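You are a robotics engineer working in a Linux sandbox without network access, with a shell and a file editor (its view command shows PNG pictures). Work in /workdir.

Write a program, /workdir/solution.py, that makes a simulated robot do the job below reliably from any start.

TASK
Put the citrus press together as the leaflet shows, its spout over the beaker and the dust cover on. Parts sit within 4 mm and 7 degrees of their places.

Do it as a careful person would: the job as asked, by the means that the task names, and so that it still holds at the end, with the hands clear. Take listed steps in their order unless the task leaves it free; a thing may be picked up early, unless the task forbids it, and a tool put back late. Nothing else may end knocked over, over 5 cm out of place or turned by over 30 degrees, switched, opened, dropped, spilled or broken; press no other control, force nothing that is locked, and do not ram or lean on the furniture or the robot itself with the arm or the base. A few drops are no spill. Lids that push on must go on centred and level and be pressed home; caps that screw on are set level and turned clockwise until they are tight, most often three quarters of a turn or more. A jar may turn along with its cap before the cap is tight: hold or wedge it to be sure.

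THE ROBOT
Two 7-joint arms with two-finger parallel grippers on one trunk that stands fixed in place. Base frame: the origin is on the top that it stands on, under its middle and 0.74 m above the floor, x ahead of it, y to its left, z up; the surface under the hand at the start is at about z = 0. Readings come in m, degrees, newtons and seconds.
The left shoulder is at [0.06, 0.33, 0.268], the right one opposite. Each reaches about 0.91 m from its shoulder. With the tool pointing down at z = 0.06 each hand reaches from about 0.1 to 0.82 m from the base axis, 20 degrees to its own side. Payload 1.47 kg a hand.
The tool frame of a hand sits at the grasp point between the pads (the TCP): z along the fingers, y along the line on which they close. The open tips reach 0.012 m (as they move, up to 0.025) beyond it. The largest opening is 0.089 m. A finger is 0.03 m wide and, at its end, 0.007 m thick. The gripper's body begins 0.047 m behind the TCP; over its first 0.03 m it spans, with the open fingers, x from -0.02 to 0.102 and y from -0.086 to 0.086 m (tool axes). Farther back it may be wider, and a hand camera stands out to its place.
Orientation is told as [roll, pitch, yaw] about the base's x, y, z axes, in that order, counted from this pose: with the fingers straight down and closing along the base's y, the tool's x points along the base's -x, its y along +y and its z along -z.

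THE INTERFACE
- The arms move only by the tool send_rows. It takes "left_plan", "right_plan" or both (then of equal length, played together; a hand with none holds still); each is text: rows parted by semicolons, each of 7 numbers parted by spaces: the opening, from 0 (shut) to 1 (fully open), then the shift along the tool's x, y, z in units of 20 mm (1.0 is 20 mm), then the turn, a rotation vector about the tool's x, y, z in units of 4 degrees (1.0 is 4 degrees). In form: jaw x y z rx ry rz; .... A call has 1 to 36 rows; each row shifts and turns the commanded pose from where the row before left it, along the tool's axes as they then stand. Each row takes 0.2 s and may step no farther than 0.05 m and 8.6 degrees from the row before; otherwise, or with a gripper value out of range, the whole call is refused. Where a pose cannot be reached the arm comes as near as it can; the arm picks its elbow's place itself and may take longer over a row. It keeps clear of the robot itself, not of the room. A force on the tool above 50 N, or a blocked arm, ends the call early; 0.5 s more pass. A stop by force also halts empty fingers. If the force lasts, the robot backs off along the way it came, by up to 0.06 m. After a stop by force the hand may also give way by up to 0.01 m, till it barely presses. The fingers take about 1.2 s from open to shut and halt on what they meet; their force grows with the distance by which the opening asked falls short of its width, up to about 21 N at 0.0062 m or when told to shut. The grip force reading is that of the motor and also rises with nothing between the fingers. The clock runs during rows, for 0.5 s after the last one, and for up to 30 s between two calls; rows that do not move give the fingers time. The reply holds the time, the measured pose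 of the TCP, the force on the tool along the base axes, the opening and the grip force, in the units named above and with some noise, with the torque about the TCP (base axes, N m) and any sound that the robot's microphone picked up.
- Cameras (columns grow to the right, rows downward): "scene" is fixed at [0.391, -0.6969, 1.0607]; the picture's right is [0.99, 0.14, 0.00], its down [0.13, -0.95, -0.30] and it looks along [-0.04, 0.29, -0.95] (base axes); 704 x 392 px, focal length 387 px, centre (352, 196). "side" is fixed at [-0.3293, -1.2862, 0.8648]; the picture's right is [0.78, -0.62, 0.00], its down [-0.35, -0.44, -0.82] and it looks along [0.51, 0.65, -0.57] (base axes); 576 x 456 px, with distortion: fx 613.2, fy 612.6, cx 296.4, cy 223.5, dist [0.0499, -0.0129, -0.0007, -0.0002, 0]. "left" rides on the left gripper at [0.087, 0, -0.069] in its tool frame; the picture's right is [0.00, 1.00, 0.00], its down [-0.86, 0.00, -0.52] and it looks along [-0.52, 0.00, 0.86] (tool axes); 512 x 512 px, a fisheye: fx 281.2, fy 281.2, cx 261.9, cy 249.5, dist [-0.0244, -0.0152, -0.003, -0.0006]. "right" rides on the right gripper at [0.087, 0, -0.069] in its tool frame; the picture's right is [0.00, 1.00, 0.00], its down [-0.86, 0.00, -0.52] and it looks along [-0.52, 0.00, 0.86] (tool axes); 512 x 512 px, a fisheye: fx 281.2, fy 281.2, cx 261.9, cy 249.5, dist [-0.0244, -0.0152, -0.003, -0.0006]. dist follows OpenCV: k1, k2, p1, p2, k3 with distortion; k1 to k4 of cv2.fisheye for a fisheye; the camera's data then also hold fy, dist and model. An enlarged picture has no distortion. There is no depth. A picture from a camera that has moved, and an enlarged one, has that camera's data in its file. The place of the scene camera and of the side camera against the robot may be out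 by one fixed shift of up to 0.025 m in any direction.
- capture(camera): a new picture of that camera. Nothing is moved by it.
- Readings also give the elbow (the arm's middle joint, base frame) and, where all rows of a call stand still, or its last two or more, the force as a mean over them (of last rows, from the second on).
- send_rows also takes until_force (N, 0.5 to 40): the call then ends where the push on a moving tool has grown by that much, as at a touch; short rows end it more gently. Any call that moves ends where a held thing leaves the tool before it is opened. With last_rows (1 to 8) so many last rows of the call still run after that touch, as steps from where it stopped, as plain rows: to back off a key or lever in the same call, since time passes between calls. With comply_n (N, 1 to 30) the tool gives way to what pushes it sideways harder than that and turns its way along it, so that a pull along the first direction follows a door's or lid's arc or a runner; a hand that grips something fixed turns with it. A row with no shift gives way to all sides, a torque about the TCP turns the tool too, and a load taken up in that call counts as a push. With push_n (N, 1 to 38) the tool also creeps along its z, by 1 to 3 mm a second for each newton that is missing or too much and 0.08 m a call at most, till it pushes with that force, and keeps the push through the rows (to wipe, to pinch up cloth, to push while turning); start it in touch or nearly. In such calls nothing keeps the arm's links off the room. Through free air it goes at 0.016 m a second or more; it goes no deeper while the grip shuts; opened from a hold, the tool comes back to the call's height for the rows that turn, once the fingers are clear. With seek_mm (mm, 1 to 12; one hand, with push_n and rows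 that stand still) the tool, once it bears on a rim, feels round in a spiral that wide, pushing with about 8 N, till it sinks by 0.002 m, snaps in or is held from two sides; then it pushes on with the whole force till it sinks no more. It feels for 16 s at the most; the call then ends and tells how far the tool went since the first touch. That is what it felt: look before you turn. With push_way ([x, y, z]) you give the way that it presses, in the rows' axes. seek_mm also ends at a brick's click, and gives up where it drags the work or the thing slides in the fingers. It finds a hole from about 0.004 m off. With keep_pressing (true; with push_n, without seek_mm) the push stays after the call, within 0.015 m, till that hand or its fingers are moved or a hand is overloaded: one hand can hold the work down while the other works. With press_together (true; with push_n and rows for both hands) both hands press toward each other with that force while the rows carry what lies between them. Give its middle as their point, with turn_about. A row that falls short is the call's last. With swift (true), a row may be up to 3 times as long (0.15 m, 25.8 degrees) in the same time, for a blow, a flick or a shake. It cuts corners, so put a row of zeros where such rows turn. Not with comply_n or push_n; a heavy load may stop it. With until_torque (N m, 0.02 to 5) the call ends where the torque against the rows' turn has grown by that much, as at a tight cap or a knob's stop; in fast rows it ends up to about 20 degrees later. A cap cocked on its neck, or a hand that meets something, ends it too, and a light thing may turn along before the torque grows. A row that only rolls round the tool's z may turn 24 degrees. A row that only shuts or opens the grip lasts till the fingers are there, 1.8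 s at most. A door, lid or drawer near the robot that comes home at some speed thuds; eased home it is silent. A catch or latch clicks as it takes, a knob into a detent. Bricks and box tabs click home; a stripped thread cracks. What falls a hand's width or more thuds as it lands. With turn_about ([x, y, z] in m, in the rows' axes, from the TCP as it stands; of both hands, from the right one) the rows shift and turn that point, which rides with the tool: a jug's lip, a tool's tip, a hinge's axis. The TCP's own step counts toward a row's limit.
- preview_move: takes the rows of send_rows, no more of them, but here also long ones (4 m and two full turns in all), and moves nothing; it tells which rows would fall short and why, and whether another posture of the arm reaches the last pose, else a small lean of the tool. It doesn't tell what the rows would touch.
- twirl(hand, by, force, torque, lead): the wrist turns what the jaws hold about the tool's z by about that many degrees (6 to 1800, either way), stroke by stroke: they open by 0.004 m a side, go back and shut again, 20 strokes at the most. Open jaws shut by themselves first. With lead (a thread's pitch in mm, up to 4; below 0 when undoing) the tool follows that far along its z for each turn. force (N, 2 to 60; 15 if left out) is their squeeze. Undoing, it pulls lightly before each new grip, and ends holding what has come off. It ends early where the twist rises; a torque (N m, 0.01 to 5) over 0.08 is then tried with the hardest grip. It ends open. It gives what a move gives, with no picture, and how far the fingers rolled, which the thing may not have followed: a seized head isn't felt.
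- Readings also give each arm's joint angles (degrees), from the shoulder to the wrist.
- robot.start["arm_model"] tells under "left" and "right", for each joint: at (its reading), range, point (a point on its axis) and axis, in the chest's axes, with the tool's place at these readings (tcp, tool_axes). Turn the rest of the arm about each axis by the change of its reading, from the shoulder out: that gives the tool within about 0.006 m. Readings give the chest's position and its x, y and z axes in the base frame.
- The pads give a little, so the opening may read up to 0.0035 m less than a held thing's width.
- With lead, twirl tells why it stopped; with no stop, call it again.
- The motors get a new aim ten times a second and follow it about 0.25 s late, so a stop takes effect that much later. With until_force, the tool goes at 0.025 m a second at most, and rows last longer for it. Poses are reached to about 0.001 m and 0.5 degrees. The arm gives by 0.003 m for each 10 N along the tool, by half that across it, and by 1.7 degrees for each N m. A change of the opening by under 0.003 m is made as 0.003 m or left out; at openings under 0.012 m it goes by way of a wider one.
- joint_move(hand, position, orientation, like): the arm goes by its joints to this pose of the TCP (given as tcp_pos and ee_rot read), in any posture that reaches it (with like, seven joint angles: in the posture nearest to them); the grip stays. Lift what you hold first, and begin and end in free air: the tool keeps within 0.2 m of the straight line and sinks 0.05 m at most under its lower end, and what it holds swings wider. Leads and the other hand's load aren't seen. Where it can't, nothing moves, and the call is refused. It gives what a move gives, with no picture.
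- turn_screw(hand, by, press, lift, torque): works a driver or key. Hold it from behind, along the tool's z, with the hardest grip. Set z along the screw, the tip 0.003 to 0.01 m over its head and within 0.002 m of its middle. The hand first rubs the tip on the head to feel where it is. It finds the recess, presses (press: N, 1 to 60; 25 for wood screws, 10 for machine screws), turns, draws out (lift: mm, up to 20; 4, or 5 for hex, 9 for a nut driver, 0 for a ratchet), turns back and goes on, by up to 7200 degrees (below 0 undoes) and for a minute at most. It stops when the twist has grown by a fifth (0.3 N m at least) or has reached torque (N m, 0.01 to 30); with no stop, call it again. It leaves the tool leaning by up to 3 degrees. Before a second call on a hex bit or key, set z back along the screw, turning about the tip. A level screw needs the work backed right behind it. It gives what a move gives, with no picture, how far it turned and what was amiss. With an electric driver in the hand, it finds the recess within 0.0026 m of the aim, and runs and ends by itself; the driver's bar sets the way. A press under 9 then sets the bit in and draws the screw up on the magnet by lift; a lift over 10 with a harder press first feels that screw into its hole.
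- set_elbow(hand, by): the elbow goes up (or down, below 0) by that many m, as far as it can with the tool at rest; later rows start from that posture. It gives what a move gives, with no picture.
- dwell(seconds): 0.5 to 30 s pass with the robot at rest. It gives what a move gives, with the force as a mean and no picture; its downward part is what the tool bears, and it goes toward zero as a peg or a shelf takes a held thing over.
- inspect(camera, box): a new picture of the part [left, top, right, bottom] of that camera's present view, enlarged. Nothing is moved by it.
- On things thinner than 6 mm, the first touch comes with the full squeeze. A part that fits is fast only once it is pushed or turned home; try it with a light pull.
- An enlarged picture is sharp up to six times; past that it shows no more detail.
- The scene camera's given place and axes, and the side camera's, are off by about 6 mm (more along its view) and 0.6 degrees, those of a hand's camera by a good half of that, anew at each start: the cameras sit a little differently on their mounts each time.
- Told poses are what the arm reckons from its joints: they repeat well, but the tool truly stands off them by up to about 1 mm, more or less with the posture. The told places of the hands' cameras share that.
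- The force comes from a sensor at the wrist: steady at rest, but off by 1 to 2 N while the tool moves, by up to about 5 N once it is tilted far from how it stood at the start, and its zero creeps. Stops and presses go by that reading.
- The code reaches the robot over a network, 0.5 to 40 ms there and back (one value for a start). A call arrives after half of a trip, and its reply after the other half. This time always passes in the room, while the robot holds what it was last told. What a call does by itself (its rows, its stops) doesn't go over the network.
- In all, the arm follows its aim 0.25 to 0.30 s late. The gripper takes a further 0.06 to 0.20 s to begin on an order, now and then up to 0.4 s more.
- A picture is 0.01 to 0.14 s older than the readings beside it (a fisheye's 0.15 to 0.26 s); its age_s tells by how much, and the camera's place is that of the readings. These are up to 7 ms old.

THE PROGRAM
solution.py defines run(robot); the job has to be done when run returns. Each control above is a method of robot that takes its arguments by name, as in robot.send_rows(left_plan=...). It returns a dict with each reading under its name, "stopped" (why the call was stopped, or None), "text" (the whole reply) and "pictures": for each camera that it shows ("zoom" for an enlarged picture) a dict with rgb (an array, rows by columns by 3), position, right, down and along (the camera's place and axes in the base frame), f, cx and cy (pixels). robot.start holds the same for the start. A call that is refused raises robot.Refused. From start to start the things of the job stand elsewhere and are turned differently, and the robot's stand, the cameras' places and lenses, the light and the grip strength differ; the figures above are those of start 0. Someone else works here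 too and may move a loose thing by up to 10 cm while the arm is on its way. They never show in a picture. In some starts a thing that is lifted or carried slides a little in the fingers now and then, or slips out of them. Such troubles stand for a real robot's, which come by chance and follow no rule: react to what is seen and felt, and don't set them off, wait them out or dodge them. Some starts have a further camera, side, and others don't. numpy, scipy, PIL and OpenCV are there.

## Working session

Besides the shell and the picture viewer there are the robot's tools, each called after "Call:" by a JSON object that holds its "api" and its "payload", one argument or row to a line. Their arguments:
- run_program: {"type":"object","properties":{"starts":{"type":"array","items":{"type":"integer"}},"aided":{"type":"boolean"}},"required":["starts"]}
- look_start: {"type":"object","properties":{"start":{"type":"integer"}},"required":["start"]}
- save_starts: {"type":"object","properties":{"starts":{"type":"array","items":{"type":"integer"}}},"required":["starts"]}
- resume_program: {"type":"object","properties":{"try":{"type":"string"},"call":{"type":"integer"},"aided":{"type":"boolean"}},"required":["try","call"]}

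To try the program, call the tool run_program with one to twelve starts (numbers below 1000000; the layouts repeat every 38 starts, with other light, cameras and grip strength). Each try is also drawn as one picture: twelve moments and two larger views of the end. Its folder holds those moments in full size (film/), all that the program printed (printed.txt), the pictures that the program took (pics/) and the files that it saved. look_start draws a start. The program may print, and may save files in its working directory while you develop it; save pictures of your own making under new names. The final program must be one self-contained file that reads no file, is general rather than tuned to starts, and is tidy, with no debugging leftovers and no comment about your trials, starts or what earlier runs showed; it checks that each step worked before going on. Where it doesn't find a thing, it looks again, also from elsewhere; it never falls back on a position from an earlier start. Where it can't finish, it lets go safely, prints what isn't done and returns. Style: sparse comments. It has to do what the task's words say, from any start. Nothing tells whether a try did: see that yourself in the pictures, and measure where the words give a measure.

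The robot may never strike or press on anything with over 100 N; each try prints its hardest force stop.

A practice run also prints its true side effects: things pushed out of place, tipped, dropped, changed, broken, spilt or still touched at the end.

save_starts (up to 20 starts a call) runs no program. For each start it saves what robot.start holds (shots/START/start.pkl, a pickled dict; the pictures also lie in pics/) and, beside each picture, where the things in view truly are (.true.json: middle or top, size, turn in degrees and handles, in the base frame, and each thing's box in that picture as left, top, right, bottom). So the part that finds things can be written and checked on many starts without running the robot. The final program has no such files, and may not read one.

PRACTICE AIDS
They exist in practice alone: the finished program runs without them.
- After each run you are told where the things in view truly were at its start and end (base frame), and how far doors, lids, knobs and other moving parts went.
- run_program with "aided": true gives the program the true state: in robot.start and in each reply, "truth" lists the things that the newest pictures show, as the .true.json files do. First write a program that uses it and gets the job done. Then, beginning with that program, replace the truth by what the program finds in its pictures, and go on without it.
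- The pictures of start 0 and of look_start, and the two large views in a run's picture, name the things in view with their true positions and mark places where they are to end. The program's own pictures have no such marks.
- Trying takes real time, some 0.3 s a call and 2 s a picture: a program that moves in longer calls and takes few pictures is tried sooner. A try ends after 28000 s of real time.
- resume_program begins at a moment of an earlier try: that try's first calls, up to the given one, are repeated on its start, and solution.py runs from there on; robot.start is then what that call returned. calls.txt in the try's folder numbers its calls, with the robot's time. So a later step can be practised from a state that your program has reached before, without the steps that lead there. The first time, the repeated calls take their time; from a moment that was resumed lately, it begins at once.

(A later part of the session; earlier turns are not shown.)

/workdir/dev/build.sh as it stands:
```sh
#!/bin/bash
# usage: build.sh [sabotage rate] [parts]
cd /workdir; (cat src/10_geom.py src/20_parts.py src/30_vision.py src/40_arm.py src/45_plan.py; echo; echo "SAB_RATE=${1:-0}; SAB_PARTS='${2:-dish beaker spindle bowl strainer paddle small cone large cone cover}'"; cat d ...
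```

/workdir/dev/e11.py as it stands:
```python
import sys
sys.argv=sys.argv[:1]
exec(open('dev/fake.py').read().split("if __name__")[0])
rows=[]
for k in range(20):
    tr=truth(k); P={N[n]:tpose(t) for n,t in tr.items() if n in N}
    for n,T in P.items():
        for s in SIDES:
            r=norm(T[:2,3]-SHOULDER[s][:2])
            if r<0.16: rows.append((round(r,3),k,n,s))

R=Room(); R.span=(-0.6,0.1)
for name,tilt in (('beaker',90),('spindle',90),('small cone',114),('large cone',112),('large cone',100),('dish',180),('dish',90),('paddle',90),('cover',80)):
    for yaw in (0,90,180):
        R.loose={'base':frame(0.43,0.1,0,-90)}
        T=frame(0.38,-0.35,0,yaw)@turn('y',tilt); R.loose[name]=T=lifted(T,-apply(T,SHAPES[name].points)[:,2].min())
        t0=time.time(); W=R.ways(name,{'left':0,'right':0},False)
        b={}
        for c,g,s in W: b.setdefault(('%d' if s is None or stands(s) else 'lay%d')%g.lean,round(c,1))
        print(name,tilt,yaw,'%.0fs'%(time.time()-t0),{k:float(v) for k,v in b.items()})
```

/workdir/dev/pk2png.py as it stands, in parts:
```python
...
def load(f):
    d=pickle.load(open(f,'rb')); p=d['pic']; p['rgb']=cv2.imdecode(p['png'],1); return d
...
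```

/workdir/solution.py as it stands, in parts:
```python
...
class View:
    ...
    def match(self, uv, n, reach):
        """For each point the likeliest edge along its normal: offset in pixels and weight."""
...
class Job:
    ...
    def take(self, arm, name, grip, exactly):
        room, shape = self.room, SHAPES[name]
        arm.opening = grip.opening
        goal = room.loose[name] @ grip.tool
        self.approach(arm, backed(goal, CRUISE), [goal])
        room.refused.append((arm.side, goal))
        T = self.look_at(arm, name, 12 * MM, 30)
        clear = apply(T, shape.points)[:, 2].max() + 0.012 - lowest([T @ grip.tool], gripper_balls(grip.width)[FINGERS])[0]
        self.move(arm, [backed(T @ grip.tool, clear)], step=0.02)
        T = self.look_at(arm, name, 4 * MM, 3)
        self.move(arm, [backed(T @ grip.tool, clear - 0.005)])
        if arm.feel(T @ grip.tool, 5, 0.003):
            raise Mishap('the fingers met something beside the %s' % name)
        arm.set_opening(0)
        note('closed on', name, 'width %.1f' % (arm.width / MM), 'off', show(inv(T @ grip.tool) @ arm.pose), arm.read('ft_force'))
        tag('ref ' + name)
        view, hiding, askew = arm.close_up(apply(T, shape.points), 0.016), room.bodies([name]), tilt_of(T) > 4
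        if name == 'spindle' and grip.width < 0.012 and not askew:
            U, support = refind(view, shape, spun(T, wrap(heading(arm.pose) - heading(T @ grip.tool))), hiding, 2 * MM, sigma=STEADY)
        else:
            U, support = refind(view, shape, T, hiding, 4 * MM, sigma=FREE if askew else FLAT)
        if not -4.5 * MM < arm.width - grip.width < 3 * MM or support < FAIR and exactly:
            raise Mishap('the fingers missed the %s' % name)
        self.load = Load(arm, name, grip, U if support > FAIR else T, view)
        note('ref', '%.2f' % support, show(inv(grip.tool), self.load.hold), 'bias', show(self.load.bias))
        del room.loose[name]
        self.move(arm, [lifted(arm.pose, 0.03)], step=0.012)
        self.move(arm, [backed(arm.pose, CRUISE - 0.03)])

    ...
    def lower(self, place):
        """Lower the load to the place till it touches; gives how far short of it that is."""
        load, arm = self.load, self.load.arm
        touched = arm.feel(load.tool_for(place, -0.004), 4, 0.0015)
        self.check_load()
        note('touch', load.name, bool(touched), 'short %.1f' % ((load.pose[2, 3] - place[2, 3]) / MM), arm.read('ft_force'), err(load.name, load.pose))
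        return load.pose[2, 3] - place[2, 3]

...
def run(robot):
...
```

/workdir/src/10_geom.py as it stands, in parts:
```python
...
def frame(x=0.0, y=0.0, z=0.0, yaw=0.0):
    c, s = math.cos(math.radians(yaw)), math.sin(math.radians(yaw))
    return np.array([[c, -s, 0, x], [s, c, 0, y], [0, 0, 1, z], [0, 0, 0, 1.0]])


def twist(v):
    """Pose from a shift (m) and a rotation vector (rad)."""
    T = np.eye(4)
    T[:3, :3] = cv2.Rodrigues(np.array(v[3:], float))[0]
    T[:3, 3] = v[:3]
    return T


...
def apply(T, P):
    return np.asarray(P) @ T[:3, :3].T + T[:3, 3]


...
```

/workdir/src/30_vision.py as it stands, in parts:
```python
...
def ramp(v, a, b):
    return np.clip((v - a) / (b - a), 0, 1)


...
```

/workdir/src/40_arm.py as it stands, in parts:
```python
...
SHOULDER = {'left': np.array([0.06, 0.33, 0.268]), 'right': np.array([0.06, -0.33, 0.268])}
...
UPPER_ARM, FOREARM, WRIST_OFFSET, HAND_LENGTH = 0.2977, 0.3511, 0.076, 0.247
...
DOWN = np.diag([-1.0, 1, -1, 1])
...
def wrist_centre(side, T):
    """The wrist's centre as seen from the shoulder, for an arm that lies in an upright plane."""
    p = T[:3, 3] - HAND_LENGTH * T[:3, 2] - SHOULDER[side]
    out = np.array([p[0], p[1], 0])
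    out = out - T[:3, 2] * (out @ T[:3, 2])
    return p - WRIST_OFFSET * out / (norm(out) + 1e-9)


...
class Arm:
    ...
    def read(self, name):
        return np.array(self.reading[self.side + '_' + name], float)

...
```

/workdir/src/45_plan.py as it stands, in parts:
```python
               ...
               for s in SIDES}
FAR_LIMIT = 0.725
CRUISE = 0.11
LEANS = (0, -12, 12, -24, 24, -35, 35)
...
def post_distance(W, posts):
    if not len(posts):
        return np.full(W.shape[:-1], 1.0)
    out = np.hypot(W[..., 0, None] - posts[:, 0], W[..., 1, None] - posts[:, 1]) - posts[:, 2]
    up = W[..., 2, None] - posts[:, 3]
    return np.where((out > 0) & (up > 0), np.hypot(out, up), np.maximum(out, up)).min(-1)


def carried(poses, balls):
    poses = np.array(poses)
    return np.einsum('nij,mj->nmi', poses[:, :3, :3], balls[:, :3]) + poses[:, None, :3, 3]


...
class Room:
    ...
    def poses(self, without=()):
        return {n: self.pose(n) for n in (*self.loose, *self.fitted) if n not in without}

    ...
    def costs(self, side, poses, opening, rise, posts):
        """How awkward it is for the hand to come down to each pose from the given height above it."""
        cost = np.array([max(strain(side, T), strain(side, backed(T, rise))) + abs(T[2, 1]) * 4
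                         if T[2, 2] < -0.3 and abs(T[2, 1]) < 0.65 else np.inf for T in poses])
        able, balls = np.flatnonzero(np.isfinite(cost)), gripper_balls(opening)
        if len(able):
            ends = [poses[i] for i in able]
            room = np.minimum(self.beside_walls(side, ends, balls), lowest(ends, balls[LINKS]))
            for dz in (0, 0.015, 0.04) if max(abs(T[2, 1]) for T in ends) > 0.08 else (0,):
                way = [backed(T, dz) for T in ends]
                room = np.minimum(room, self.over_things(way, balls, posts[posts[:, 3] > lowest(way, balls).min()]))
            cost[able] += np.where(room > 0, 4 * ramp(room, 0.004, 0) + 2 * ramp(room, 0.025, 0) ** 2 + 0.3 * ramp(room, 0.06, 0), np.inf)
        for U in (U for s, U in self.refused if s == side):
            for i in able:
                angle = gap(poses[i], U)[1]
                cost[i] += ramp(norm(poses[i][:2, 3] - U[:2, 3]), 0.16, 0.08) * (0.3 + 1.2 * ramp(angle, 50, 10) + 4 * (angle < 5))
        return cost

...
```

```bash
cd /workdir; python3 dev/sum.py runs/023_start81; sed -n 1,70p runs/023_start81/log.txt | cut -c1-190; cat runs/023_start81/printed.txt
```

```text
== runs/023_start81 [482 891s] DON
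   [26 143s] found base [(0.38, 0.33, 0.12)] 
   [26 143s] found dish [(0.4, 0.13, 0.16), (0.1, 0.44, 0.52)] 
   [26 143s] found beaker [(0.38, 0.3, -0.1), (0.16, 0.25, 0.62)] 
   [26 143s] found spindle [(0.43, 0.21, 0.31), (0.19, 0.48, 0.37)] 
   [26 143s] found bowl [(0.51, 0.48, 0.37), (0.51, 0.48, 0.37)] 
   [26 143s] found strainer [(0.42, 0.29, 0.36), (0.04, 0.06, 0.31)] 
   [26 143s] found paddle [(0.46, 0.36, -0.31), (0.05, 0.15, 0.17)] 
   [26 143s] found small cone [(0.36, 0.2, -0.02), (0.19, 0.44, 0.62)] 
   [26 143s] found large cone [(0.33, 0.25, -0.22), (0.27, 0.25, 0.71)] 
   [26 143s] found cover [(0.36, 0.44, -0.1)] 
   [52 200s] look dish 0.32/1.00 (0.4 -0.3 0.0|0.0 0.0 0.0) 
   [54 202s] MISHAP the fingers met something beside the dish TRUE [0.135, 0.156, 0.01] z[0.0, 0.019] tilt 180 yaw -79.0
   [77 232s] track [0.39 0.48 0.49 0.43] [0.39 0.48 0.49 0.43] (1.3 0.0 0.0|0.0 0.0 -0.0) ERR[-0.9 1.5 0.0 y-0.2]
   [77 232s] spots dish [(0.56, 0.13, 0.16, 0.01), (0.08, 0.16, 0.27, 0.12), (0.06, 0.19, 0.36, 0.21), (0.06, 0.42, 0.54, 0.04)] [0.14 0.16 0.01]
   [90 270s]   fallen dish [0.13 0.16 0.01] 0.67 at [134. 156.   8.] z-2.1..18.8 tilt 178 TRUE [0.135, 0.156, 0.01] z[0.0, 0.019] tilt 180 yaw -79.0
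   [90 270s] LOCATED dish 0.67 at [134. 156.  10.] z0.0..20.9 tilt 178 TRUE [0.135, 0.156, 0.01] z[0.0, 0.019] tilt 180 yaw -79.0
   [90 270s] NOT SEATED dish (134.0 245.9 13.9|156.1 87.0 -1.4) REL[134.2 142.7 0.0 y159 t180]
   [90 270s]    after TRUE [0.135, 0.156, 0.01] z[0.0, 0.019] tilt 180 yaw -79.0
   [90 270s] WAY dish 8.9 right 140 70 [0.52 0.13]
   [97 291s] look dish 0.38/1.00 (-1.5 0.4 0.0|0.1 -0.0 2.6) ERR[0.4 0.5 19.9 tilt180]
   [109 311s] load dish 0.69/0.60 width 70.0 (0.3 0.2 1.5|-0.0 0.0 -0.0) ERR[-6.3 -6.9 47.4 tilt73]
      [110 t=313.2] send_rows STOP stopped in row 2 (right hand): the arm was blocked (hand on something outside); the commanded pose is now the measured one
   [110 313s] MISHAP the right hand was stopped on its way TRUE [0.527, 0.137, 0.09] z[0.04, 0.139] tilt 72 yaw -28.0
   [114 318s] load dish 0.70/0.60 width 70.0 (0.2 -0.0 -0.2|-0.0 -0.0 -0.0) ERR[-5.6 -7.1 47.4 tilt73]
      [115 t=318.5] send_rows STOP stopped in row 2 (right hand): the arm was blocked (hand on something outside); the commanded pose is now the measured one
   [141 353s] track [0.37 0.48 0.49 0.43] [0.37 0.48 0.49 0.43] (1.4 -0.1 0.0|0.0 0.0 -0.1) ERR[-0.9 1.7 0.0 y-0.3]
   [141 353s] spots dish [(0.55, 0.49, 0.11, 0.01), (0.1, 0.44, 0.22, 0.11), (0.08, 0.42, 0.54, 0.04), (0.06, 0.46, -0.06, 0.18)] [0.53 0.13 0.08]
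   [171 411s]   fallen dish [0.49 0.11 0.01] 0.68 at [490. 107.   9.] z-0.9..18.6 tilt 0 TRUE [0.492, 0.106, 0.01] z[0.0, 0.019] tilt 0 yaw -37.0
   [171 411s] LOCATED dish 0.68 at [490. 107.  10.] z0.0..19.0 tilt 0 TRUE [0.492, 0.106, 0.01] z[0.0, 0.019] tilt 0 yaw -37.0
   [171 411s] NOT SEATED dish (-97.0 -31.4 -6.0|0.0 0.0 94.3) REL[-97.4 -133.6 0.0 y-159 t0]
   [171 411s]    after TRUE [0.492, 0.106, 0.01] z[0.0, 0.019] tilt 0 yaw -37.0
   [191 442s] load dish 0.56/0.61 width 6.6 (0.0 -0.8 -5.5|-0.0 -0.0 0.0) ERR[-2.2 0.0 1.2 tilt2]
   [194 447s] pushed dish {} short 0.7 [-4.4  2.9  8.3] ERR[-1.9 0.0 0.7 tilt4] 
   [218 479s] load beaker 0.53/0.48 width 56.0 (0.7 0.7 0.4|0.0 0.0 -0.0) ERR[-2.6 0.3 1.0]
   [243 515s] load spindle 0.73/0.70 width 10.1 (0.2 -1.1 0.2|0.0 0.0 -0.0) ERR[-1.6 1.0 0.3 y0.5]
   [294 592s] load strainer 0.57/0.50 width 5.6 (0.0 0.6 -5.0|0.0 0.0 0.0) ERR[-1.9 -0.1 0.0 tilt1]
   [385 738s] look large cone 0.03/1.00 (4.9 -4.6 0.0|0.0 0.0 0.0) ERR[-15.9 60.8 0.0]
   [385 738s] MISHAP the large cone is not where it was TRUE [0.273, -0.282, 0.024] z[0.0, 0.048] tilt 0 yaw -22.0
   [408 769s] track [0.51 0.49 0.43 0.37] [0.51 0.49 0.43 0.37] (1.4 0.7 0.0|0.0 0.0 0.1) ERR[-1.2 1.7 0.0 y-0.3]
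   [408 769s] spots large cone [(0.48, 0.27, -0.28, 0.01), (0.04, 0.56, -0.02, 0.04), (0.02, 0.26, 0.71, 0.05), (0.01, 0.55, 0.67, 0.03)] [ 0.25 -0.22  0.02]
   [419 792s]   fallen large cone [ 0.27 -0.28  0.01] 0.49 at [ 272. -281.   22.] z-3.4..45.9 tilt 3 TRUE [0.273, -0.282, 0.024] z[0.0, 0.048] tilt 0 yaw -22.0
   [419 792s] LOCATED large cone 0.49 at [ 273. -281.   24.] z0.0..48.0 tilt 0 TRUE [0.273, -0.282, 0.024] z[0.0, 0.048] tilt 0 yaw -22.0
   [419 792s] NOT SEATED large cone (-312.5 255.7 -149.0|0.0 0.0 -49.8) REL[-310.4 257.7 0.0 y-144 t0]
   [419 792s]    after TRUE [0.273, -0.282, 0.024] z[0.0, 0.048] tilt 0 yaw -22.0
  ok dish 0.4, beake 0.4, spind 0.2/0°, bowl 0.8/-1°, strai 1.5, paddl 0.2/0°, small 1.3/0°, large 2.4, cover 0.9
[26 143s] found base [(0.38, 0.33, 0.12)] 
[26 143s] found dish [(0.4, 0.13, 0.16), (0.1, 0.44, 0.52)] 
[26 143s] found beaker [(0.38, 0.3, -0.1), (0.16, 0.25, 0.62)] 
[26 143s] found spindle [(0.43, 0.21, 0.31), (0.19, 0.48, 0.37)] 
[26 143s] found bowl [(0.51, 0.48, 0.37), (0.51, 0.48, 0.37)] 
[26 143s] found strainer [(0.42, 0.29, 0.36), (0.04, 0.06, 0.31)] 
[26 143s] found paddle [(0.46, 0.36, -0.31), (0.05, 0.15, 0.17)] 
[26 143s] found small cone [(0.36, 0.2, -0.02), (0.19, 0.44, 0.62)] 
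[26 143s] found large cone [(0.33, 0.25, -0.22), (0.27, 0.25, 0.71)] 
[26 143s] found cover [(0.36, 0.44, -0.1)] 
[26 143s] WAY dish 0.6 right 0 8 False
[31 173s] calib view [0.72] (-2.4 0.1 1.4|0.0 0.0 -0.1)
[34 176s] calib view [0.66] (-2.4 -0.1 1.8|0.0 0.0 -0.1)
[37 180s] calib view [0.67] (-1.4 -0.2 1.3|0.0 0.0 0.2)
[40 185s] calib view [0.69] (-1.3 0.8 1.0|0.0 0.0 0.4)
[43 188s] calib view [0.73] (-0.7 1.1 0.8|0.0 0.0 0.3)
[43 188s] calibrated right [0.72 0.66 0.68 0.7  0.7 ] (-1.9 0.9 3.7|0.0 0.1 -0.1) 
[50 198s] look dish 0.40/1.00 (0.9 -1.4 0.0|0.0 0.0 0.0) 
[52 200s] look dish 0.32/1.00 (0.4 -0.3 0.0|0.0 0.0 0.0) 
[54 202s] MISHAP the fingers met something beside the dish TRUE [0.135, 0.156, 0.01] z[0.0, 0.019] tilt 180 yaw -79.0
[77 232s] track [0.39 0.48 0.49 0.43] [0.39 0.48 0.49 0.43] (1.3 0.0 0.0|0.0 0.0 -0.0) ERR[-0.9 1.5 0.0 y-0.2]
[77 232s] found beaker [(0.36, 0.3, -0.1), (0.16, 0.25, 0.62)] ERR[0.3 -0.1 0.0]
[77 232s] found spindle [(0.41, 0.21, 0.31), (0.2, 0.48, 0.37)] ERR[-1.3 1.9 0.0 y1.2]
[77 232s] found bowl [(0.5, 0.48, 0.37)] ERR[-0.8 3.3 0.0 y0.3]
[77 232s] found strainer [(0.41, 0.29, 0.36), (0.03, 0.07, 0.3)] ERR[-1.7 1.9 0.0]
[77 232s] found paddle [(0.35, 0.35, -0.31)] ERR[-0.8 1.2 0.0 y-0.1]
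[77 232s] found small cone [(0.34, 0.2, -0.03), (0.19, 0.44, 0.62)] ERR[0.1 0.8 0.0]
[77 232s] found large cone [(0.35, 0.25, -0.22), (0.26, 0.25, 0.71)] ERR[0.8 0.6 0.0]
[77 232s] found cover [(0.34, 0.43, -0.1)] ERR[-0.3 1.6 0.0]
[77 232s] spots dish [(0.56, 0.13, 0.16, 0.01), (0.08, 0.16, 0.27, 0.12), (0.06, 0.19, 0.36, 0.21), (0.06, 0.42, 0.54, 0.04)] [0.14 0.16 0.01]
[90 270s]   fallen dish [0.13 0.16 0.01] 0.67 at [134. 156.   8.] z-2.1..18.8 tilt 178 TRUE [0.135, 0.156, 0.01] z[0.0, 0.019] tilt 180 yaw -79.0
[90 270s] LOCATED dish 0.67 at [134. 156.  10.] z0.0..20.9 tilt 178 TRUE [0.135, 0.156, 0.01] z[0.0, 0.019] tilt 180 yaw -79.0
[90 270s] NOT SEATED dish (134.0 245.9 13.9|156.1 87.0 -1.4) REL[134.2 142.7 0.0 y159 t180]
[90 270s]    after TRUE [0.135, 0.156, 0.01] z[0.0, 0.019] tilt 180 yaw -79.0
[90 270s] WAY dish 8.9 right 140 70 [0.52 0.13]
[97 291s] look dish 0.38/1.00 (-1.5 0.4 0.0|0.1 -0.0 2.6) ERR[0.4 0.5 19.9 tilt180]
[99 293s] look dish 0.48/1.00 (-0.9 0.3 0.0|-0.6 0.3 -24.7) ERR[1.3 0.8 19.9 tilt180]
[102 299s] closed on dish width 70.0 off (-0.2 0.3 0.3|0.2 0.3 0.2) [ 0.4 -1.3  0.2]
[103 299s] ref 0.60 (-0.2 0.0 0.5|-0.1 -1.7 -0.3) bias (-0.0 -0.0 -0.0|0.0 -0.0 -0.0)
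[109 311s] load dish 0.69/0.60 width 70.0 (0.3 0.2 1.5|-0.0 0.0 -0.0) ERR[-6.3 -6.9 47.4 tilt73]
   [110 t=313.2] send_rows STOP stopped in row 2 (right hand): the arm was blocked (hand on something outside); the commanded pose is now the measured one
[110 313s] MISHAP the right hand was stopped on its way TRUE [0.527, 0.137, 0.09] z[0.04, 0.139] tilt 72 yaw -28.0
[114 318s] load dish 0.70/0.60 width 70.0 (0.2 -0.0 -0.2|-0.0 -0.0 -0.0) ERR[-5.6 -7.1 47.4 tilt73]
   [115 t=318.5] send_rows STOP stopped in row 2 (right hand): the arm was blocked (hand on something outside); the commanded pose is now the measured one
[141 353s] track [0.37 0.48 0.49 0.43] [0.37 0.48 0.49 0.43] (1.4 -0.1 0.0|0.0 0.0 -0.1) ERR[-0.9 1.7 0.0 y-0.3]
[141 353s] found beaker [(0.39, 0.3, -0.1), (0.17, 0.25, 0.62)] ERR[0.3 0.3 0.0]
[141 353s] found spindle [(0.42, 0.21, 0.31), (0.17, 0.48, 0.37)] ERR[-1.4 1.9 0.0 y0.6]
[141 353s] found bowl [(0.52, 0.48, 0.37)] ERR[-0.9 3.3 0.0 y0.2]
[141 353s] found strainer [(0.41, 0.29, 0.36), (0.03, 0.07, 0.3)] ERR[-1.5 2.1 0.0]
[141 353s] found paddle [(0.4, 0.35, -0.31), (0.05, 0.5, 0.13)] ERR[-0.8 1.3 0.0 y-0.1]
[141 353s] found small cone [(0.34, 0.2, -0.03), (0.19, 0.44, 0.62)] ERR[0.1 0.8 0.0]
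[141 353s] found large cone [(0.34, 0.25, -0.22), (0.27, 0.25, 0.71)] ERR[0.9 0.3 0.0]
[141 353s] found cover [(0.36, 0.44, -0.1)] ERR[-0.2 2.2 0.0]
[141 353s] spots dish [(0.55, 0.49, 0.11, 0.01), (0.1, 0.44, 0.22, 0.11), (0.08, 0.42, 0.54, 0.04), (0.06, 0.46, -0.06, 0.18)] [0.53 0.13 0.08]
[146 375s] calib view [0.77] (0.8 1.2 1.2|0.0 0.0 0.2)
[149 378s] calib view [0.74] (0.2 0.7 1.7|0.0 0.0 -0.2)
[152 382s] calib view [0.71] (1.3 -0.2 1.9|0.0 0.0 -0.0)
[155 387s] calib view [0.56] (2.3 1.3 0.8|0.0 0.0 -2.0)
[158 390s] calib view [0.71] (3.0 0.5 1.8|0.0 0.0 0.3)
[158 390s] calibrated left [0.76 0.73 0.72 0.69 0.71] (3.6 -0.2 1.2|0.4 -0.0 0.1) ERR[-1.8 1.2 0.0 y-0.2]
[171 411s]   fallen dish [0.49 0.11 0.01] 0.68 at [490. 107.   9.] z-0.9..18.6 tilt 0 TRUE [0.492, 0.106, 0.01] z[0.0, 0.019] tilt 0 yaw -37.0
[171 411s] LOCATED dish 0.68 at [490. 107.  10.] z0.0..19.0 tilt 0 TRUE [0.492, 0.106, 0.01] z[0.0, 0.019] tilt 0 yaw -37.0
[171 411s] NOT SEATED dish (-97.0 -31.4 -6.0|0.0 0.0 94.3) REL[-97.4 -133.6 0.0 y-159 t0]
[171 411s]    after TRUE [0.492, 0.106, 0.01] z[0.0, 0.019] tilt 0 yaw -37.0
[171 411s] WAY dish 0.6 left 0 8 False
[178 427s] look dish 0.75/1.00 (0.0 0.4 0.0|0.0 0.0 -0.1) ERR[-2.1 0.6 0.0]
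[180 429s] look dish 0.65/1.00 (0.1 -0.4 0.0|0.0 0.0 -0.0) ERR[-2.4 0.8 0.0]
[183 434s] closed on dish width 7.3 off (-0.5 0.1 -0.4|-0.1 0.3 0.3) [-0.1  0.4  0.1]
[184 434s] ref 0.62 (-0.7 0.2 0.4|0.1 -0.3 -0.2) bias (-0.2 0.1 0.3|0.0 0.0 -0.0)
[189 440s] press 0.61/0.59 (-1.2 -0.3 0.0|0.0 0.0 -0.1) ERR[-1.0 0.3 0.0 y-0.2]
```

```bash
cd /workdir; ls runs/023_start81/film; sed -n 100,120p runs/023_start81/calls.txt | cut -c1-200; python3 - <<'E'
import pickle,numpy as np
np.set_printoptions(precision=3,suppress=True)
for n in (109,114):
    d=pickle.load(open('runs/023_start81/v%04d.pkl'%n,'rb'))
    print({k:v for k,v in d['reading'].items() if k.startswith('right')})
for k,t in d['truth'].items(): print(k,t.get('centre'),t.get('size'),t.get('yaw'))
E
```

```text
00_106s.png
01_130s.png
02_180s.png
03_225s.png
04_282s.png
05_330s.png
06_393s.png
07_464s.png
08_548s.png
09_677s.png
10_792s.png
11_896s.png
100 180.3 s preview_move
101 184.6 s send_rows
102 184.6 s inspect
103 184.8 s preview_move
104 187.5 s send_rows
105 187.5 s inspect
106 188.2 s preview_move
107 190.3 s send_rows
108 192.8 s joint_move
109 193.8 s send_rows
110 193.8 s preview_move
111 197.5 s send_rows
112 197.5 s inspect
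113 199.5 s send_rows
114 199.5 s inspect
115 200.8 s send_rows
116 202.2 s send_rows
117 204.2 s send_rows
118 204.2 s preview_move
119 208.5 s send_rows
120 210.4 s joint_move
{'right_tcp_pos': [0.5142, 0.12, 0.0738], 'right_ee_rot': [0.2, 68.6, -130.2], 'right_ft_force': [0.6, -1.0, -1.2], 'right_mean force': [0.69, -1.02, -1.13], 'right_wrist_torque': [0.14, -0.05, 0.16], 'right_gripper_width': 0.07, 'right_grip_force': 26.9, 'right_joint angles': [83.0, 68.6, -53.1, 119.7, -11.9, -67.1, 52.2], 'right_elbow': [0.1359, -0.053, 0.3461]}
{'right_tcp_pos': [0.5131, 0.1178, 0.074], 'right_ee_rot': [-0.4, 68.8, -130.6], 'right_ft_force': [0.4, -1.4, -1.2], 'right_mean force': [0.53, -1.32, -1.0], 'right_wrist_torque': [0.15, -0.07, 0.19], 'right_gripper_width': 0.07, 'right_grip_force': 27.0, 'right_joint angles': [82.6, 68.2, -52.6, 120.1, -11.9, -67.8, 51.6], 'right_elbow': [0.1379, -0.0539, 0.347]}
citrus press base [0.361, 0.139, 0.057] [0.124, 0.204, 0.113] 122.0
drip dish [0.525, 0.133, 0.075] [0.07, 0.07, 0.019] -28.0
juice beaker [0.303, -0.099, 0.033] [0.057, 0.056, 0.066] 169.0
drive spindle [0.208, 0.313, 0.027] [0.018, 0.018, 0.053] 98.0
spouted juice bowl [0.5, 0.361, 0.023] [0.124, 0.162, 0.045] 78.0
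pulp strainer [0.295, 0.357, 0.015] [0.112, 0.112, 0.03] -92.0
pulp paddle [0.355, -0.315, 0.006] [0.092, 0.026, 0.012] 179.0
small reamer cone [0.197, -0.026, 0.019] [0.048, 0.048, 0.038] -58.0
large reamer cone [0.254, -0.218, 0.024] [0.057, 0.057, 0.048] -19.0
dust cover [0.44, -0.099, 0.043] [0.123, 0.123, 0.086] -64.0
paprika pot [0.335, 0.53, 0.043] [0.05, 0.05, 0.086] -82.0
leaflet [0.634, -0.17, 0.133] [0.42, 0.193, 0.265] -90.0
oregano pot [0.425, 0.53, 0.043] [0.05, 0.05, 0.086] -85.0
```

View /workdir/runs/023_start81/film.png

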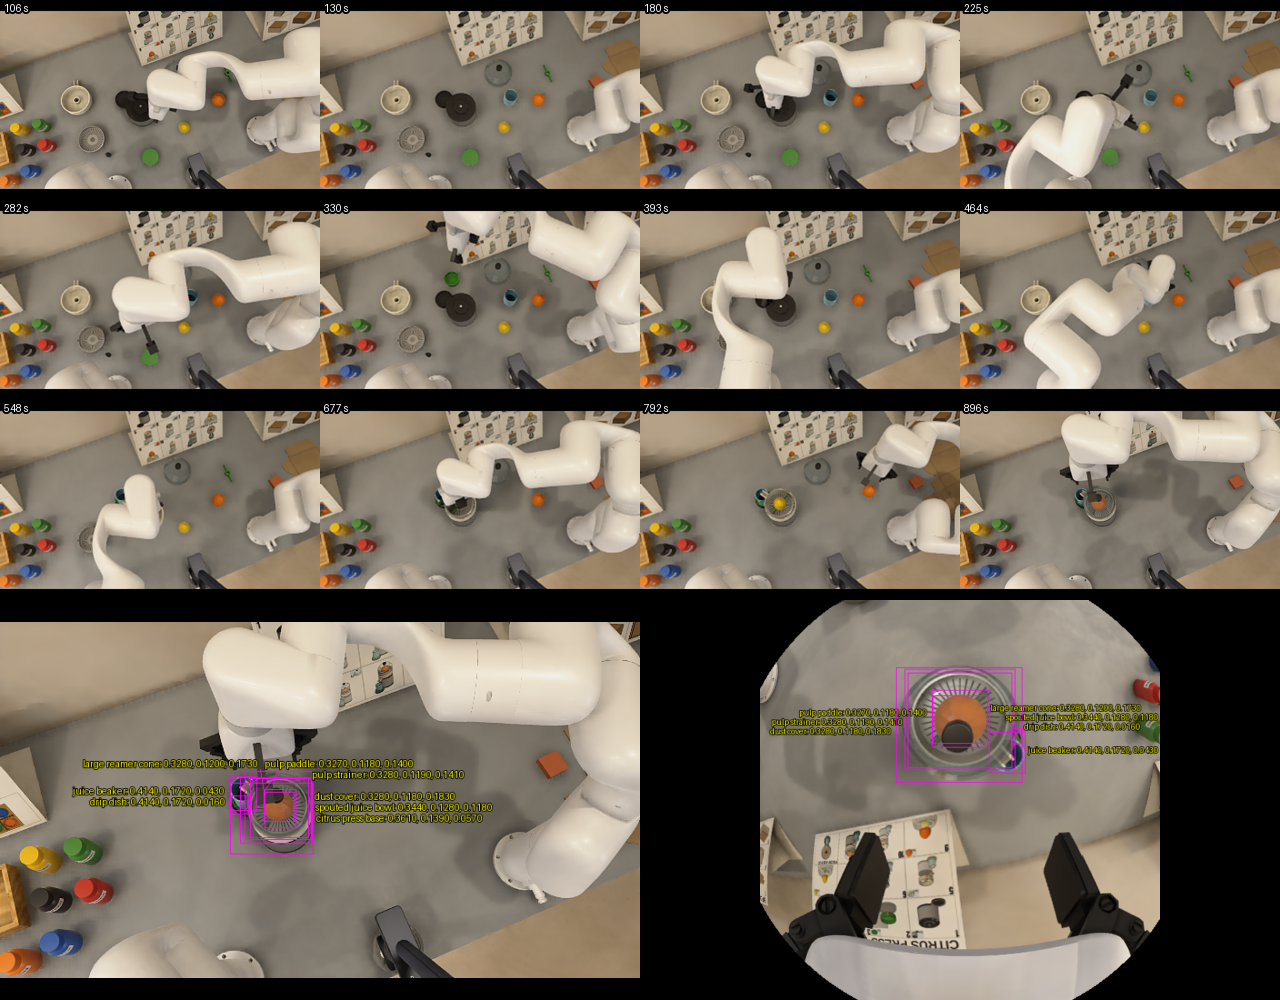

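```bash
cd /workdir; cat > dev/e13.py <<'E'
import sys
sys.argv=sys.argv[:1]
exec(open('dev/fake.py').read().split("if __name__")[0])
import pickle,glob
np.set_printoptions(precision=3,suppress=True)
st=pickle.load(open(sorted(glob.glob('shots/*/start.pkl'))[0],'rb'))
M=st['arm_model']['right']; print(M.keys() if hasattr(M,'keys') else M)
J=M['joints'] if 'joints' in M else M
def fk(q):
    T=np.eye(4); pts=[]
    for j,a in zip(J,q):
        p=np.array(j['point']); ax=np.array(j['axis'])
        pts.append(apply(T,p)+[0,0,0.268])
        T=T@frame(*p)@twist([0,0,0,*(ax*np.radians(a-j['at']))])@frame(*-p)
    return np.array(pts),apply(T,M['tcp'])+[0,0,0.268]
print(*fk([83.0, 68.6, -53.1, 119.7, -11.9, -67.1, 52.2]),sep='\n')
T=frame(0.5142, 0.12, 0.0738); T[:3,:3]=Rotation.from_euler('xyz',[0.2, 68.6, -130.2],degrees=True).as_matrix()@DOWN[:3,:3]
print(wrist_centre('right',T)+SHOULDER['right'], T[:3,3]-0.247*T[:3,2])
E
python3 dev/e13.py
```

```text
dict_keys(['at', 'range', 'point', 'axis', 'slides', 'tcp', 'tool_axes'])Traceback (most recent call last):
  File "/workdir/dev/e13.py", line 16, in <module>
    print(*fk([83.0, 68.6, -53.1, 119.7, -11.9, -67.1, 52.2]),sep='\n')
           ~~^^^^^^^^^^^^^^^^^^^^^^^^^^^^^^^^^^^^^^^^^^^^^^^^
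  File "/workdir/dev/e13.py", line 12, in fk
    p=np.array(j['point']); ax=np.array(j['axis'])
               ~^^^^^^^^^
TypeError: string indices must be integers, not 'str'
```

```bash
cd /workdir; sed -i "s/^J=M\['joints'\].*/J=[dict(point=p,axis=a,at=t) for p,a,t in zip(M['point'],M['axis'],M['at'])]/" dev/e13.py; python3 dev/e13.py; grep -h -E "WAY .* -?(45|55|65|75|85|90|66|114) " runs/01[89]*/log.txt runs/02*/log.txt | cut -c1-100 | head -30; grep -h "was blocked" runs/0*/log.txt | wc -l;  grep -l "was blocked" runs/0*/log.txt
```

```text
dict_keys(['at', 'range', 'point', 'axis', 'slides', 'tcp', 'tool_axes'])
[[ 0.06  -0.33   0.268]
 [ 0.06  -0.33   0.268]
 [ 0.093 -0.059  0.375]
 [ 0.136 -0.053  0.346]
 [ 0.4   -0.107  0.121]
 [ 0.4   -0.107  0.121]
 [ 0.424  0.013  0.128]]
[0.515 0.12  0.074]
[ 0.328 -0.058  0.097] [ 0.365 -0.055  0.164]
[119 220s] WAY beaker 10.2 right -65 57 [ 0.22 -0.03]
[197 384s] WAY spindle 4.6 left 55 18 [ 0.24 -0.06]
[536 948s] WAY large cone 5.2 right 85 57 [ 0.3  -0.15]
[352 675s] WAY spindle 6.8 right -45 18 [0.28 0.14]
[729 1401s] WAY small cone 4.7 right 85 48 [0.38 0.18]
[859 1638s] WAY large cone 4.7 right -75 57 [0.32 0.22]
[275 586s] WAY beaker 4.2 left -55 57 [ 0.3  -0.04]
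[727 1394s] WAY large cone 4.7 right 85 57 [0.26 0.1 ]
2
runs/023_start81/log.txt
```

```bash
cd /workdir; python3 - <<'E'
def sub(f,a,b):
    s=open(f).read(); assert s.count(a)==1,(f,a,s.count(a)); open(f,'w').write(s.replace(a,b))
P='src/45_plan.py'
sub(P,"FAR_LIMIT = 0.725\n","""# where the wrist's housing may be, whichever way the elbow points
WRIST = np.array([(WRIST_OFFSET * math.cos(a), WRIST_OFFSET * math.sin(a), -HAND_LENGTH, 0.05) for a in np.arange(8) * np.pi / 4])
FAR_LIMIT = 0.725
""")
sub(P,"""            cost[able] += np.where(room > 0, 4 * ramp(room, 0.004, 0) + 2 * ramp(room, 0.025, 0) ** 2 + 0.3 * ramp(room, 0.06, 0), np.inf)
""","""            cost[able] += np.where(room > 0, 4 * ramp(room, 0.004, 0) + 2 * ramp(room, 0.025, 0) ** 2 + 0.3 * ramp(room, 0.06, 0), np.inf)
            steep = [i for i in able if poses[i][2, 2] > -0.8 and np.isfinite(cost[i])]
            if steep:
                W = carried([poses[i] for i in steep], WRIST)
                cost[steep] += 5 * ramp(np.minimum(post_distance(W, posts), W[..., 2]).min(1) - WRIST[0, 3], 0.005, -0.04)
""")
E
dev/build.sh; timeout 500 python3 dev/e11.py | cut -c1-170
```

```text
1973 solution.py
beaker 90 0 1s {'65': 3.7, '55': 3.8, '75': 3.8, '45': 4.1}
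beaker 90 90 3s {'65': 3.8, '-45': 3.8, '55': 3.9, '75': 3.9, '-55': 3.9, '-65': 4.1, '45': 4.2}
beaker 90 180 1s {'75': 6.0, '-65': 7.0, '-55': 7.1, '65': 7.7, '-45': 7.8}
spindle 90 0 0s {'55': 3.9, '45': 9.8}
spindle 90 90 1s {'55': 4.0, '-45': 4.4, '45': 9.9}
spindle 90 180 3s {'lay-90': 6.2, 'lay-66': 7.2, 'lay-114': 7.2, 'lay90': 9.5}
small cone 114 0 1s {'85': 4.3, '75': 4.4}
small cone 114 90 2s {'85': 4.4, '-65': 4.4, '75': 4.5, '-75': 4.8, '-55': 5.2}
small cone 114 180 1s {'85': 6.1, '-75': 7.3}
large cone 112 0 1s {'85': 4.1, '75': 4.2, '65': 4.8}
large cone 112 90 2s {'85': 4.2, '-65': 4.3, '75': 4.3, '-75': 4.4, '-55': 4.4, '65': 4.9, '-45': 5.8}
large cone 112 180 1s {'85': 5.8, '-65': 6.6, '-75': 6.6, '75': 6.9, '-55': 7.8, '65': 8.0}
large cone 100 0 1s {'85': 3.8, '75': 3.8, '65': 3.9, '55': 4.6, '-75': 8.0}
large cone 100 90 3s {'75': 3.9, '85': 3.9, '-65': 4.0, '65': 4.0, '-55': 4.0, '-75': 4.2, '-45': 4.2, '55': 4.7}
large cone 100 180 2s {'-75': 5.1, '-65': 5.5, '75': 5.6, '85': 5.7, '65': 6.7, '-55': 6.8, '55': 7.6}
dish 180 0 4s {'-120': 9.0, '140': 9.2, 'lay180': 13.3, 'lay-180': 13.3, 'lay156': 13.3, 'lay-156': 13.4, 'lay-204': 14.3, 'lay204': 14.3}
dish 180 90 4s {'-120': 9.0, '140': 9.2, 'lay180': 13.3, 'lay-180': 13.3, 'lay156': 13.3, 'lay-156': 13.4, 'lay-204': 14.3, 'lay204': 14.3}
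dish 180 180 4s {'-120': 9.0, '140': 9.2, 'lay180': 13.3, 'lay-180': 13.3, 'lay156': 13.3, 'lay-156': 13.4, 'lay-204': 14.3, 'lay204': 14.3}
dish 90 0 3s {'85': 4.6, '75': 4.6, '65': 4.7, '55': 4.8, '45': 5.6, '-120': 8.1, '-75': 8.3, '-65': 8.7, '140': 10.2}
dish 90 90 4s {'85': 4.7, '75': 4.7, '65': 4.7, '-75': 4.8, '-55': 4.8, '55': 4.9, '-65': 4.9, '-45': 5.0, '45': 5.7, '-120': 6.2, '140': 7.5}
dish 90 180 3s {'-75': 5.0, '-65': 5.7, '-120': 6.1, '-55': 6.4, '75': 6.4, '65': 6.5, '85': 6.7, '55': 7.5, '-45': 8.6}
paddle 90 0 0s {}
paddle 90 90 0s {}
paddle 90 180 0s {}
cover 80 0 1s {'55': 3.1, '75': 3.1, '65': 3.1, '45': 3.1, '85': 3.3, '-75': 7.1}
cover 80 90 3s {'45': 3.2, '55': 3.2, '75': 3.2, '65': 3.2, '-65': 3.2, '-55': 3.2, '-45': 3.2, '-75': 3.4, '85': 3.4}
cover 80 180 1s {'-75': 3.8, '-65': 4.5, '85': 5.8, '-55': 6.8, '75': 7.7}
```

```bash
cd /workdir; cat > dev/final.py <<'E'
import re,glob,sys,subprocess
src=''.join(open(f).read() for f in sorted(glob.glob('/workdir/src/*.py')))
L=[l for l in src.split('\n') if not re.match(r'\s*(\[?note\(|tag\(|watch\(|robot = spy\()',l)]
ind=lambda l: len(l)-len(l.lstrip())
L=[l for l,n in zip(L,L[1:]+['']) if not (l.strip()=='else:' and (not n.strip() or ind(n)<=ind(l)))]
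s='\n'.join(L).replace('touched = arm.feel','arm.feel')
out=sys.argv[1] if len(sys.argv)>1 else '/workdir/solution.py'
open(out,'w').write(s)
compile(s,out,'exec')
print(len(L),'lines'); subprocess.run([sys.executable,'-m','pyflakes',out])
E
python3 dev/final.py tmp/final.py; awk 'length>120{print FILENAME":"FNR": "length": "$0}' tmp/final.py
```

```text
1857 lines
tmp/final.py:248: 123:             a = s / np.maximum(1 + sum(k * a ** (2 * i + 2) for i, k in enumerate(self.k[:4 if self.fisheye else 2])), 0.7)
tmp/final.py:467: 125:     balls += [(0, s * (h + 7 + f * (ky - h - 17)), tip - 40 + f * (kz - tip + 40), 17) for s in (-1, 1) for f in (0, 0.5, 1)]
tmp/final.py:651: 126:         T, sigma = nudged(hand @ hold, (0, 0, slide * MM, 0, tilt or 0, 0), hand, pinch), SLIDING if tilt is None else ROCKING
tmp/final.py:696: 124:         return view, bodies[name][0], (), [6 * blocks.index(b) + i for b in (view.side, name, view) for i in range(6)], pose
tmp/final.py:1058: 127: ROBOT_POSTS = {OTHER[s]: np.array([*MAST_AND_COLUMNS, (*around(s, 0.075, OUTWARD[s] * (PARKING - 90), 0, 0)[:2, 3], 0.074, 2)])
tmp/final.py:1061: 130: WRIST = np.array([(WRIST_OFFSET * math.cos(a), WRIST_OFFSET * math.sin(a), -HAND_LENGTH, 0.05) for a in np.arange(8) * np.pi / 4])
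tmp/final.py:1091: 122:     tip = np.clip(grip.lean - np.clip(grip.lean, -35, 40), *np.array([-1, 1]) * WAISTS[name].tip) if name in WAISTS else 0
tmp/final.py:1152: 123:                 posts += [(*apply(T, [x * MM, y * MM, 0])[:2], r * MM, T[2, 3] + top * MM) for x, y, r, top in POSTS[name]]
tmp/final.py:1164: 137:         top = eye[2] * (1 - depth_to([(SHAPES[n], T) for n, T in near.items()], eye, (G - eye) / norm(G - eye)[:, None]) / norm(G - eye))
tmp/final.py:1165: 123:         return np.vstack([self.posts([name, *near]), np.column_stack([G[:, :2], np.full(len(G), 1.5 * MM), top])[top > 0]])
tmp/final.py:1193: 138:             cost[able] += np.where(room > 0, 4 * ramp(room, 0.004, 0) + 2 * ramp(room, 0.025, 0) ** 2 + 0.3 * ramp(room, 0.06, 0), np.inf)
tmp/final.py:1197: 122:                 cost[steep] += 5 * ramp(np.minimum(post_distance(W, posts), W[..., 2]).min(1) - WRIST[0, 3], 0.005, -0.04)
tmp/final.py:1201: 131:                 cost[i] += ramp(norm(poses[i][:2, 3] - U[:2, 3]), 0.16, 0.08) * (0.3 + 1.2 * ramp(angle, 50, 10) + 4 * (angle < 5))
tmp/final.py:1219: 121:             extra = abs(kind.lean) / 50 + 0.5 * (kind.opening > 0.08) + np.array([tilt_of(T @ DOWN) / 50 for T in poses])
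tmp/final.py:1220: 137:             extra += np.where(lowest(poses, balls[FINGERS]) > 1.5 * MM, (name == 'paddle') * abs(wrap(np.array(yaws), 180)) / 50, np.inf)
tmp/final.py:1223: 126:                 grips = {yaw: (c, kind._replace(side=side, tool=T)) for yaw, c, T in zip(yaws, cost, tools) if np.isfinite(c)}
tmp/final.py:1235: 125:             put = self.seat_costs(kind.side, name, [self.seat(name) @ frame(yaw=a) @ kind.tool for a in ANY_WAY], kind.width)
tmp/final.py:1236: 122:             yield from ((cost + put[yaw // 15 % period::period].min(), grip, None) for yaw, (cost, grip) in grips.items())
tmp/final.py:1246: 128:             put, spot = min(((self.put_costs(kind, [spot @ frame(yaw=a) @ rest for a in ANY_WAY], others).min() + further, spot)
tmp/final.py:1266: 138:         room = self.over_things(poses, ball, np.vstack([self.posts([name]), MAST_AND_COLUMNS + np.array([0, 0, 0.11, 0])]) + (0, 0, 0, 1))
tmp/final.py:1280: 121:             spots = [(min(cheapest(self.ways_to_seat(name, T, others)), 6), T) for T in self.free_spots(name, start)[:6]]
tmp/final.py:1477: 122:         names = [n for n in PARTS if n not in room.fitted and n not in self.whereabouts and not (n == 'base' and tracked)]
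tmp/final.py:1489: 127:             best = {name: best_first(judge(views, name, g[0][1], 10 * MM, hiding) for g in groups[name][:4]) for name in names}
tmp/final.py:1613: 123:         if min(support, key) < FAIR or more[0] > support + 0.06 and (tilt_of(free) > 1.8 or free[2, 3] > U[2, 3] + 2 * MM):
tmp/final.py:1624: 130:             clear = [v for v in views if len(v.visible_edges(shape, T, hiding)[0]) > 0.7 * len(v.visible_edges(shape, T)[0]) > 30]
tmp/final.py:1639: 123:         clear = apply(T, shape.points)[:, 2].max() + 0.012 - lowest([T @ grip.tool], gripper_balls(grip.width)[FINGERS])[0]
tmp/final.py:1648: 133:             U, support = refind(view, shape, spun(T, wrap(heading(arm.pose) - heading(T @ grip.tool))), hiding, 2 * MM, sigma=STEADY)
tmp/final.py:1683: 136:         place = self.carry([T @ frame(yaw=yaw) @ tipped(load.name, load.grip) for T in spots for yaw in ANY_WAY] if standing else spots,
python3.13: No module named pyflakes
```

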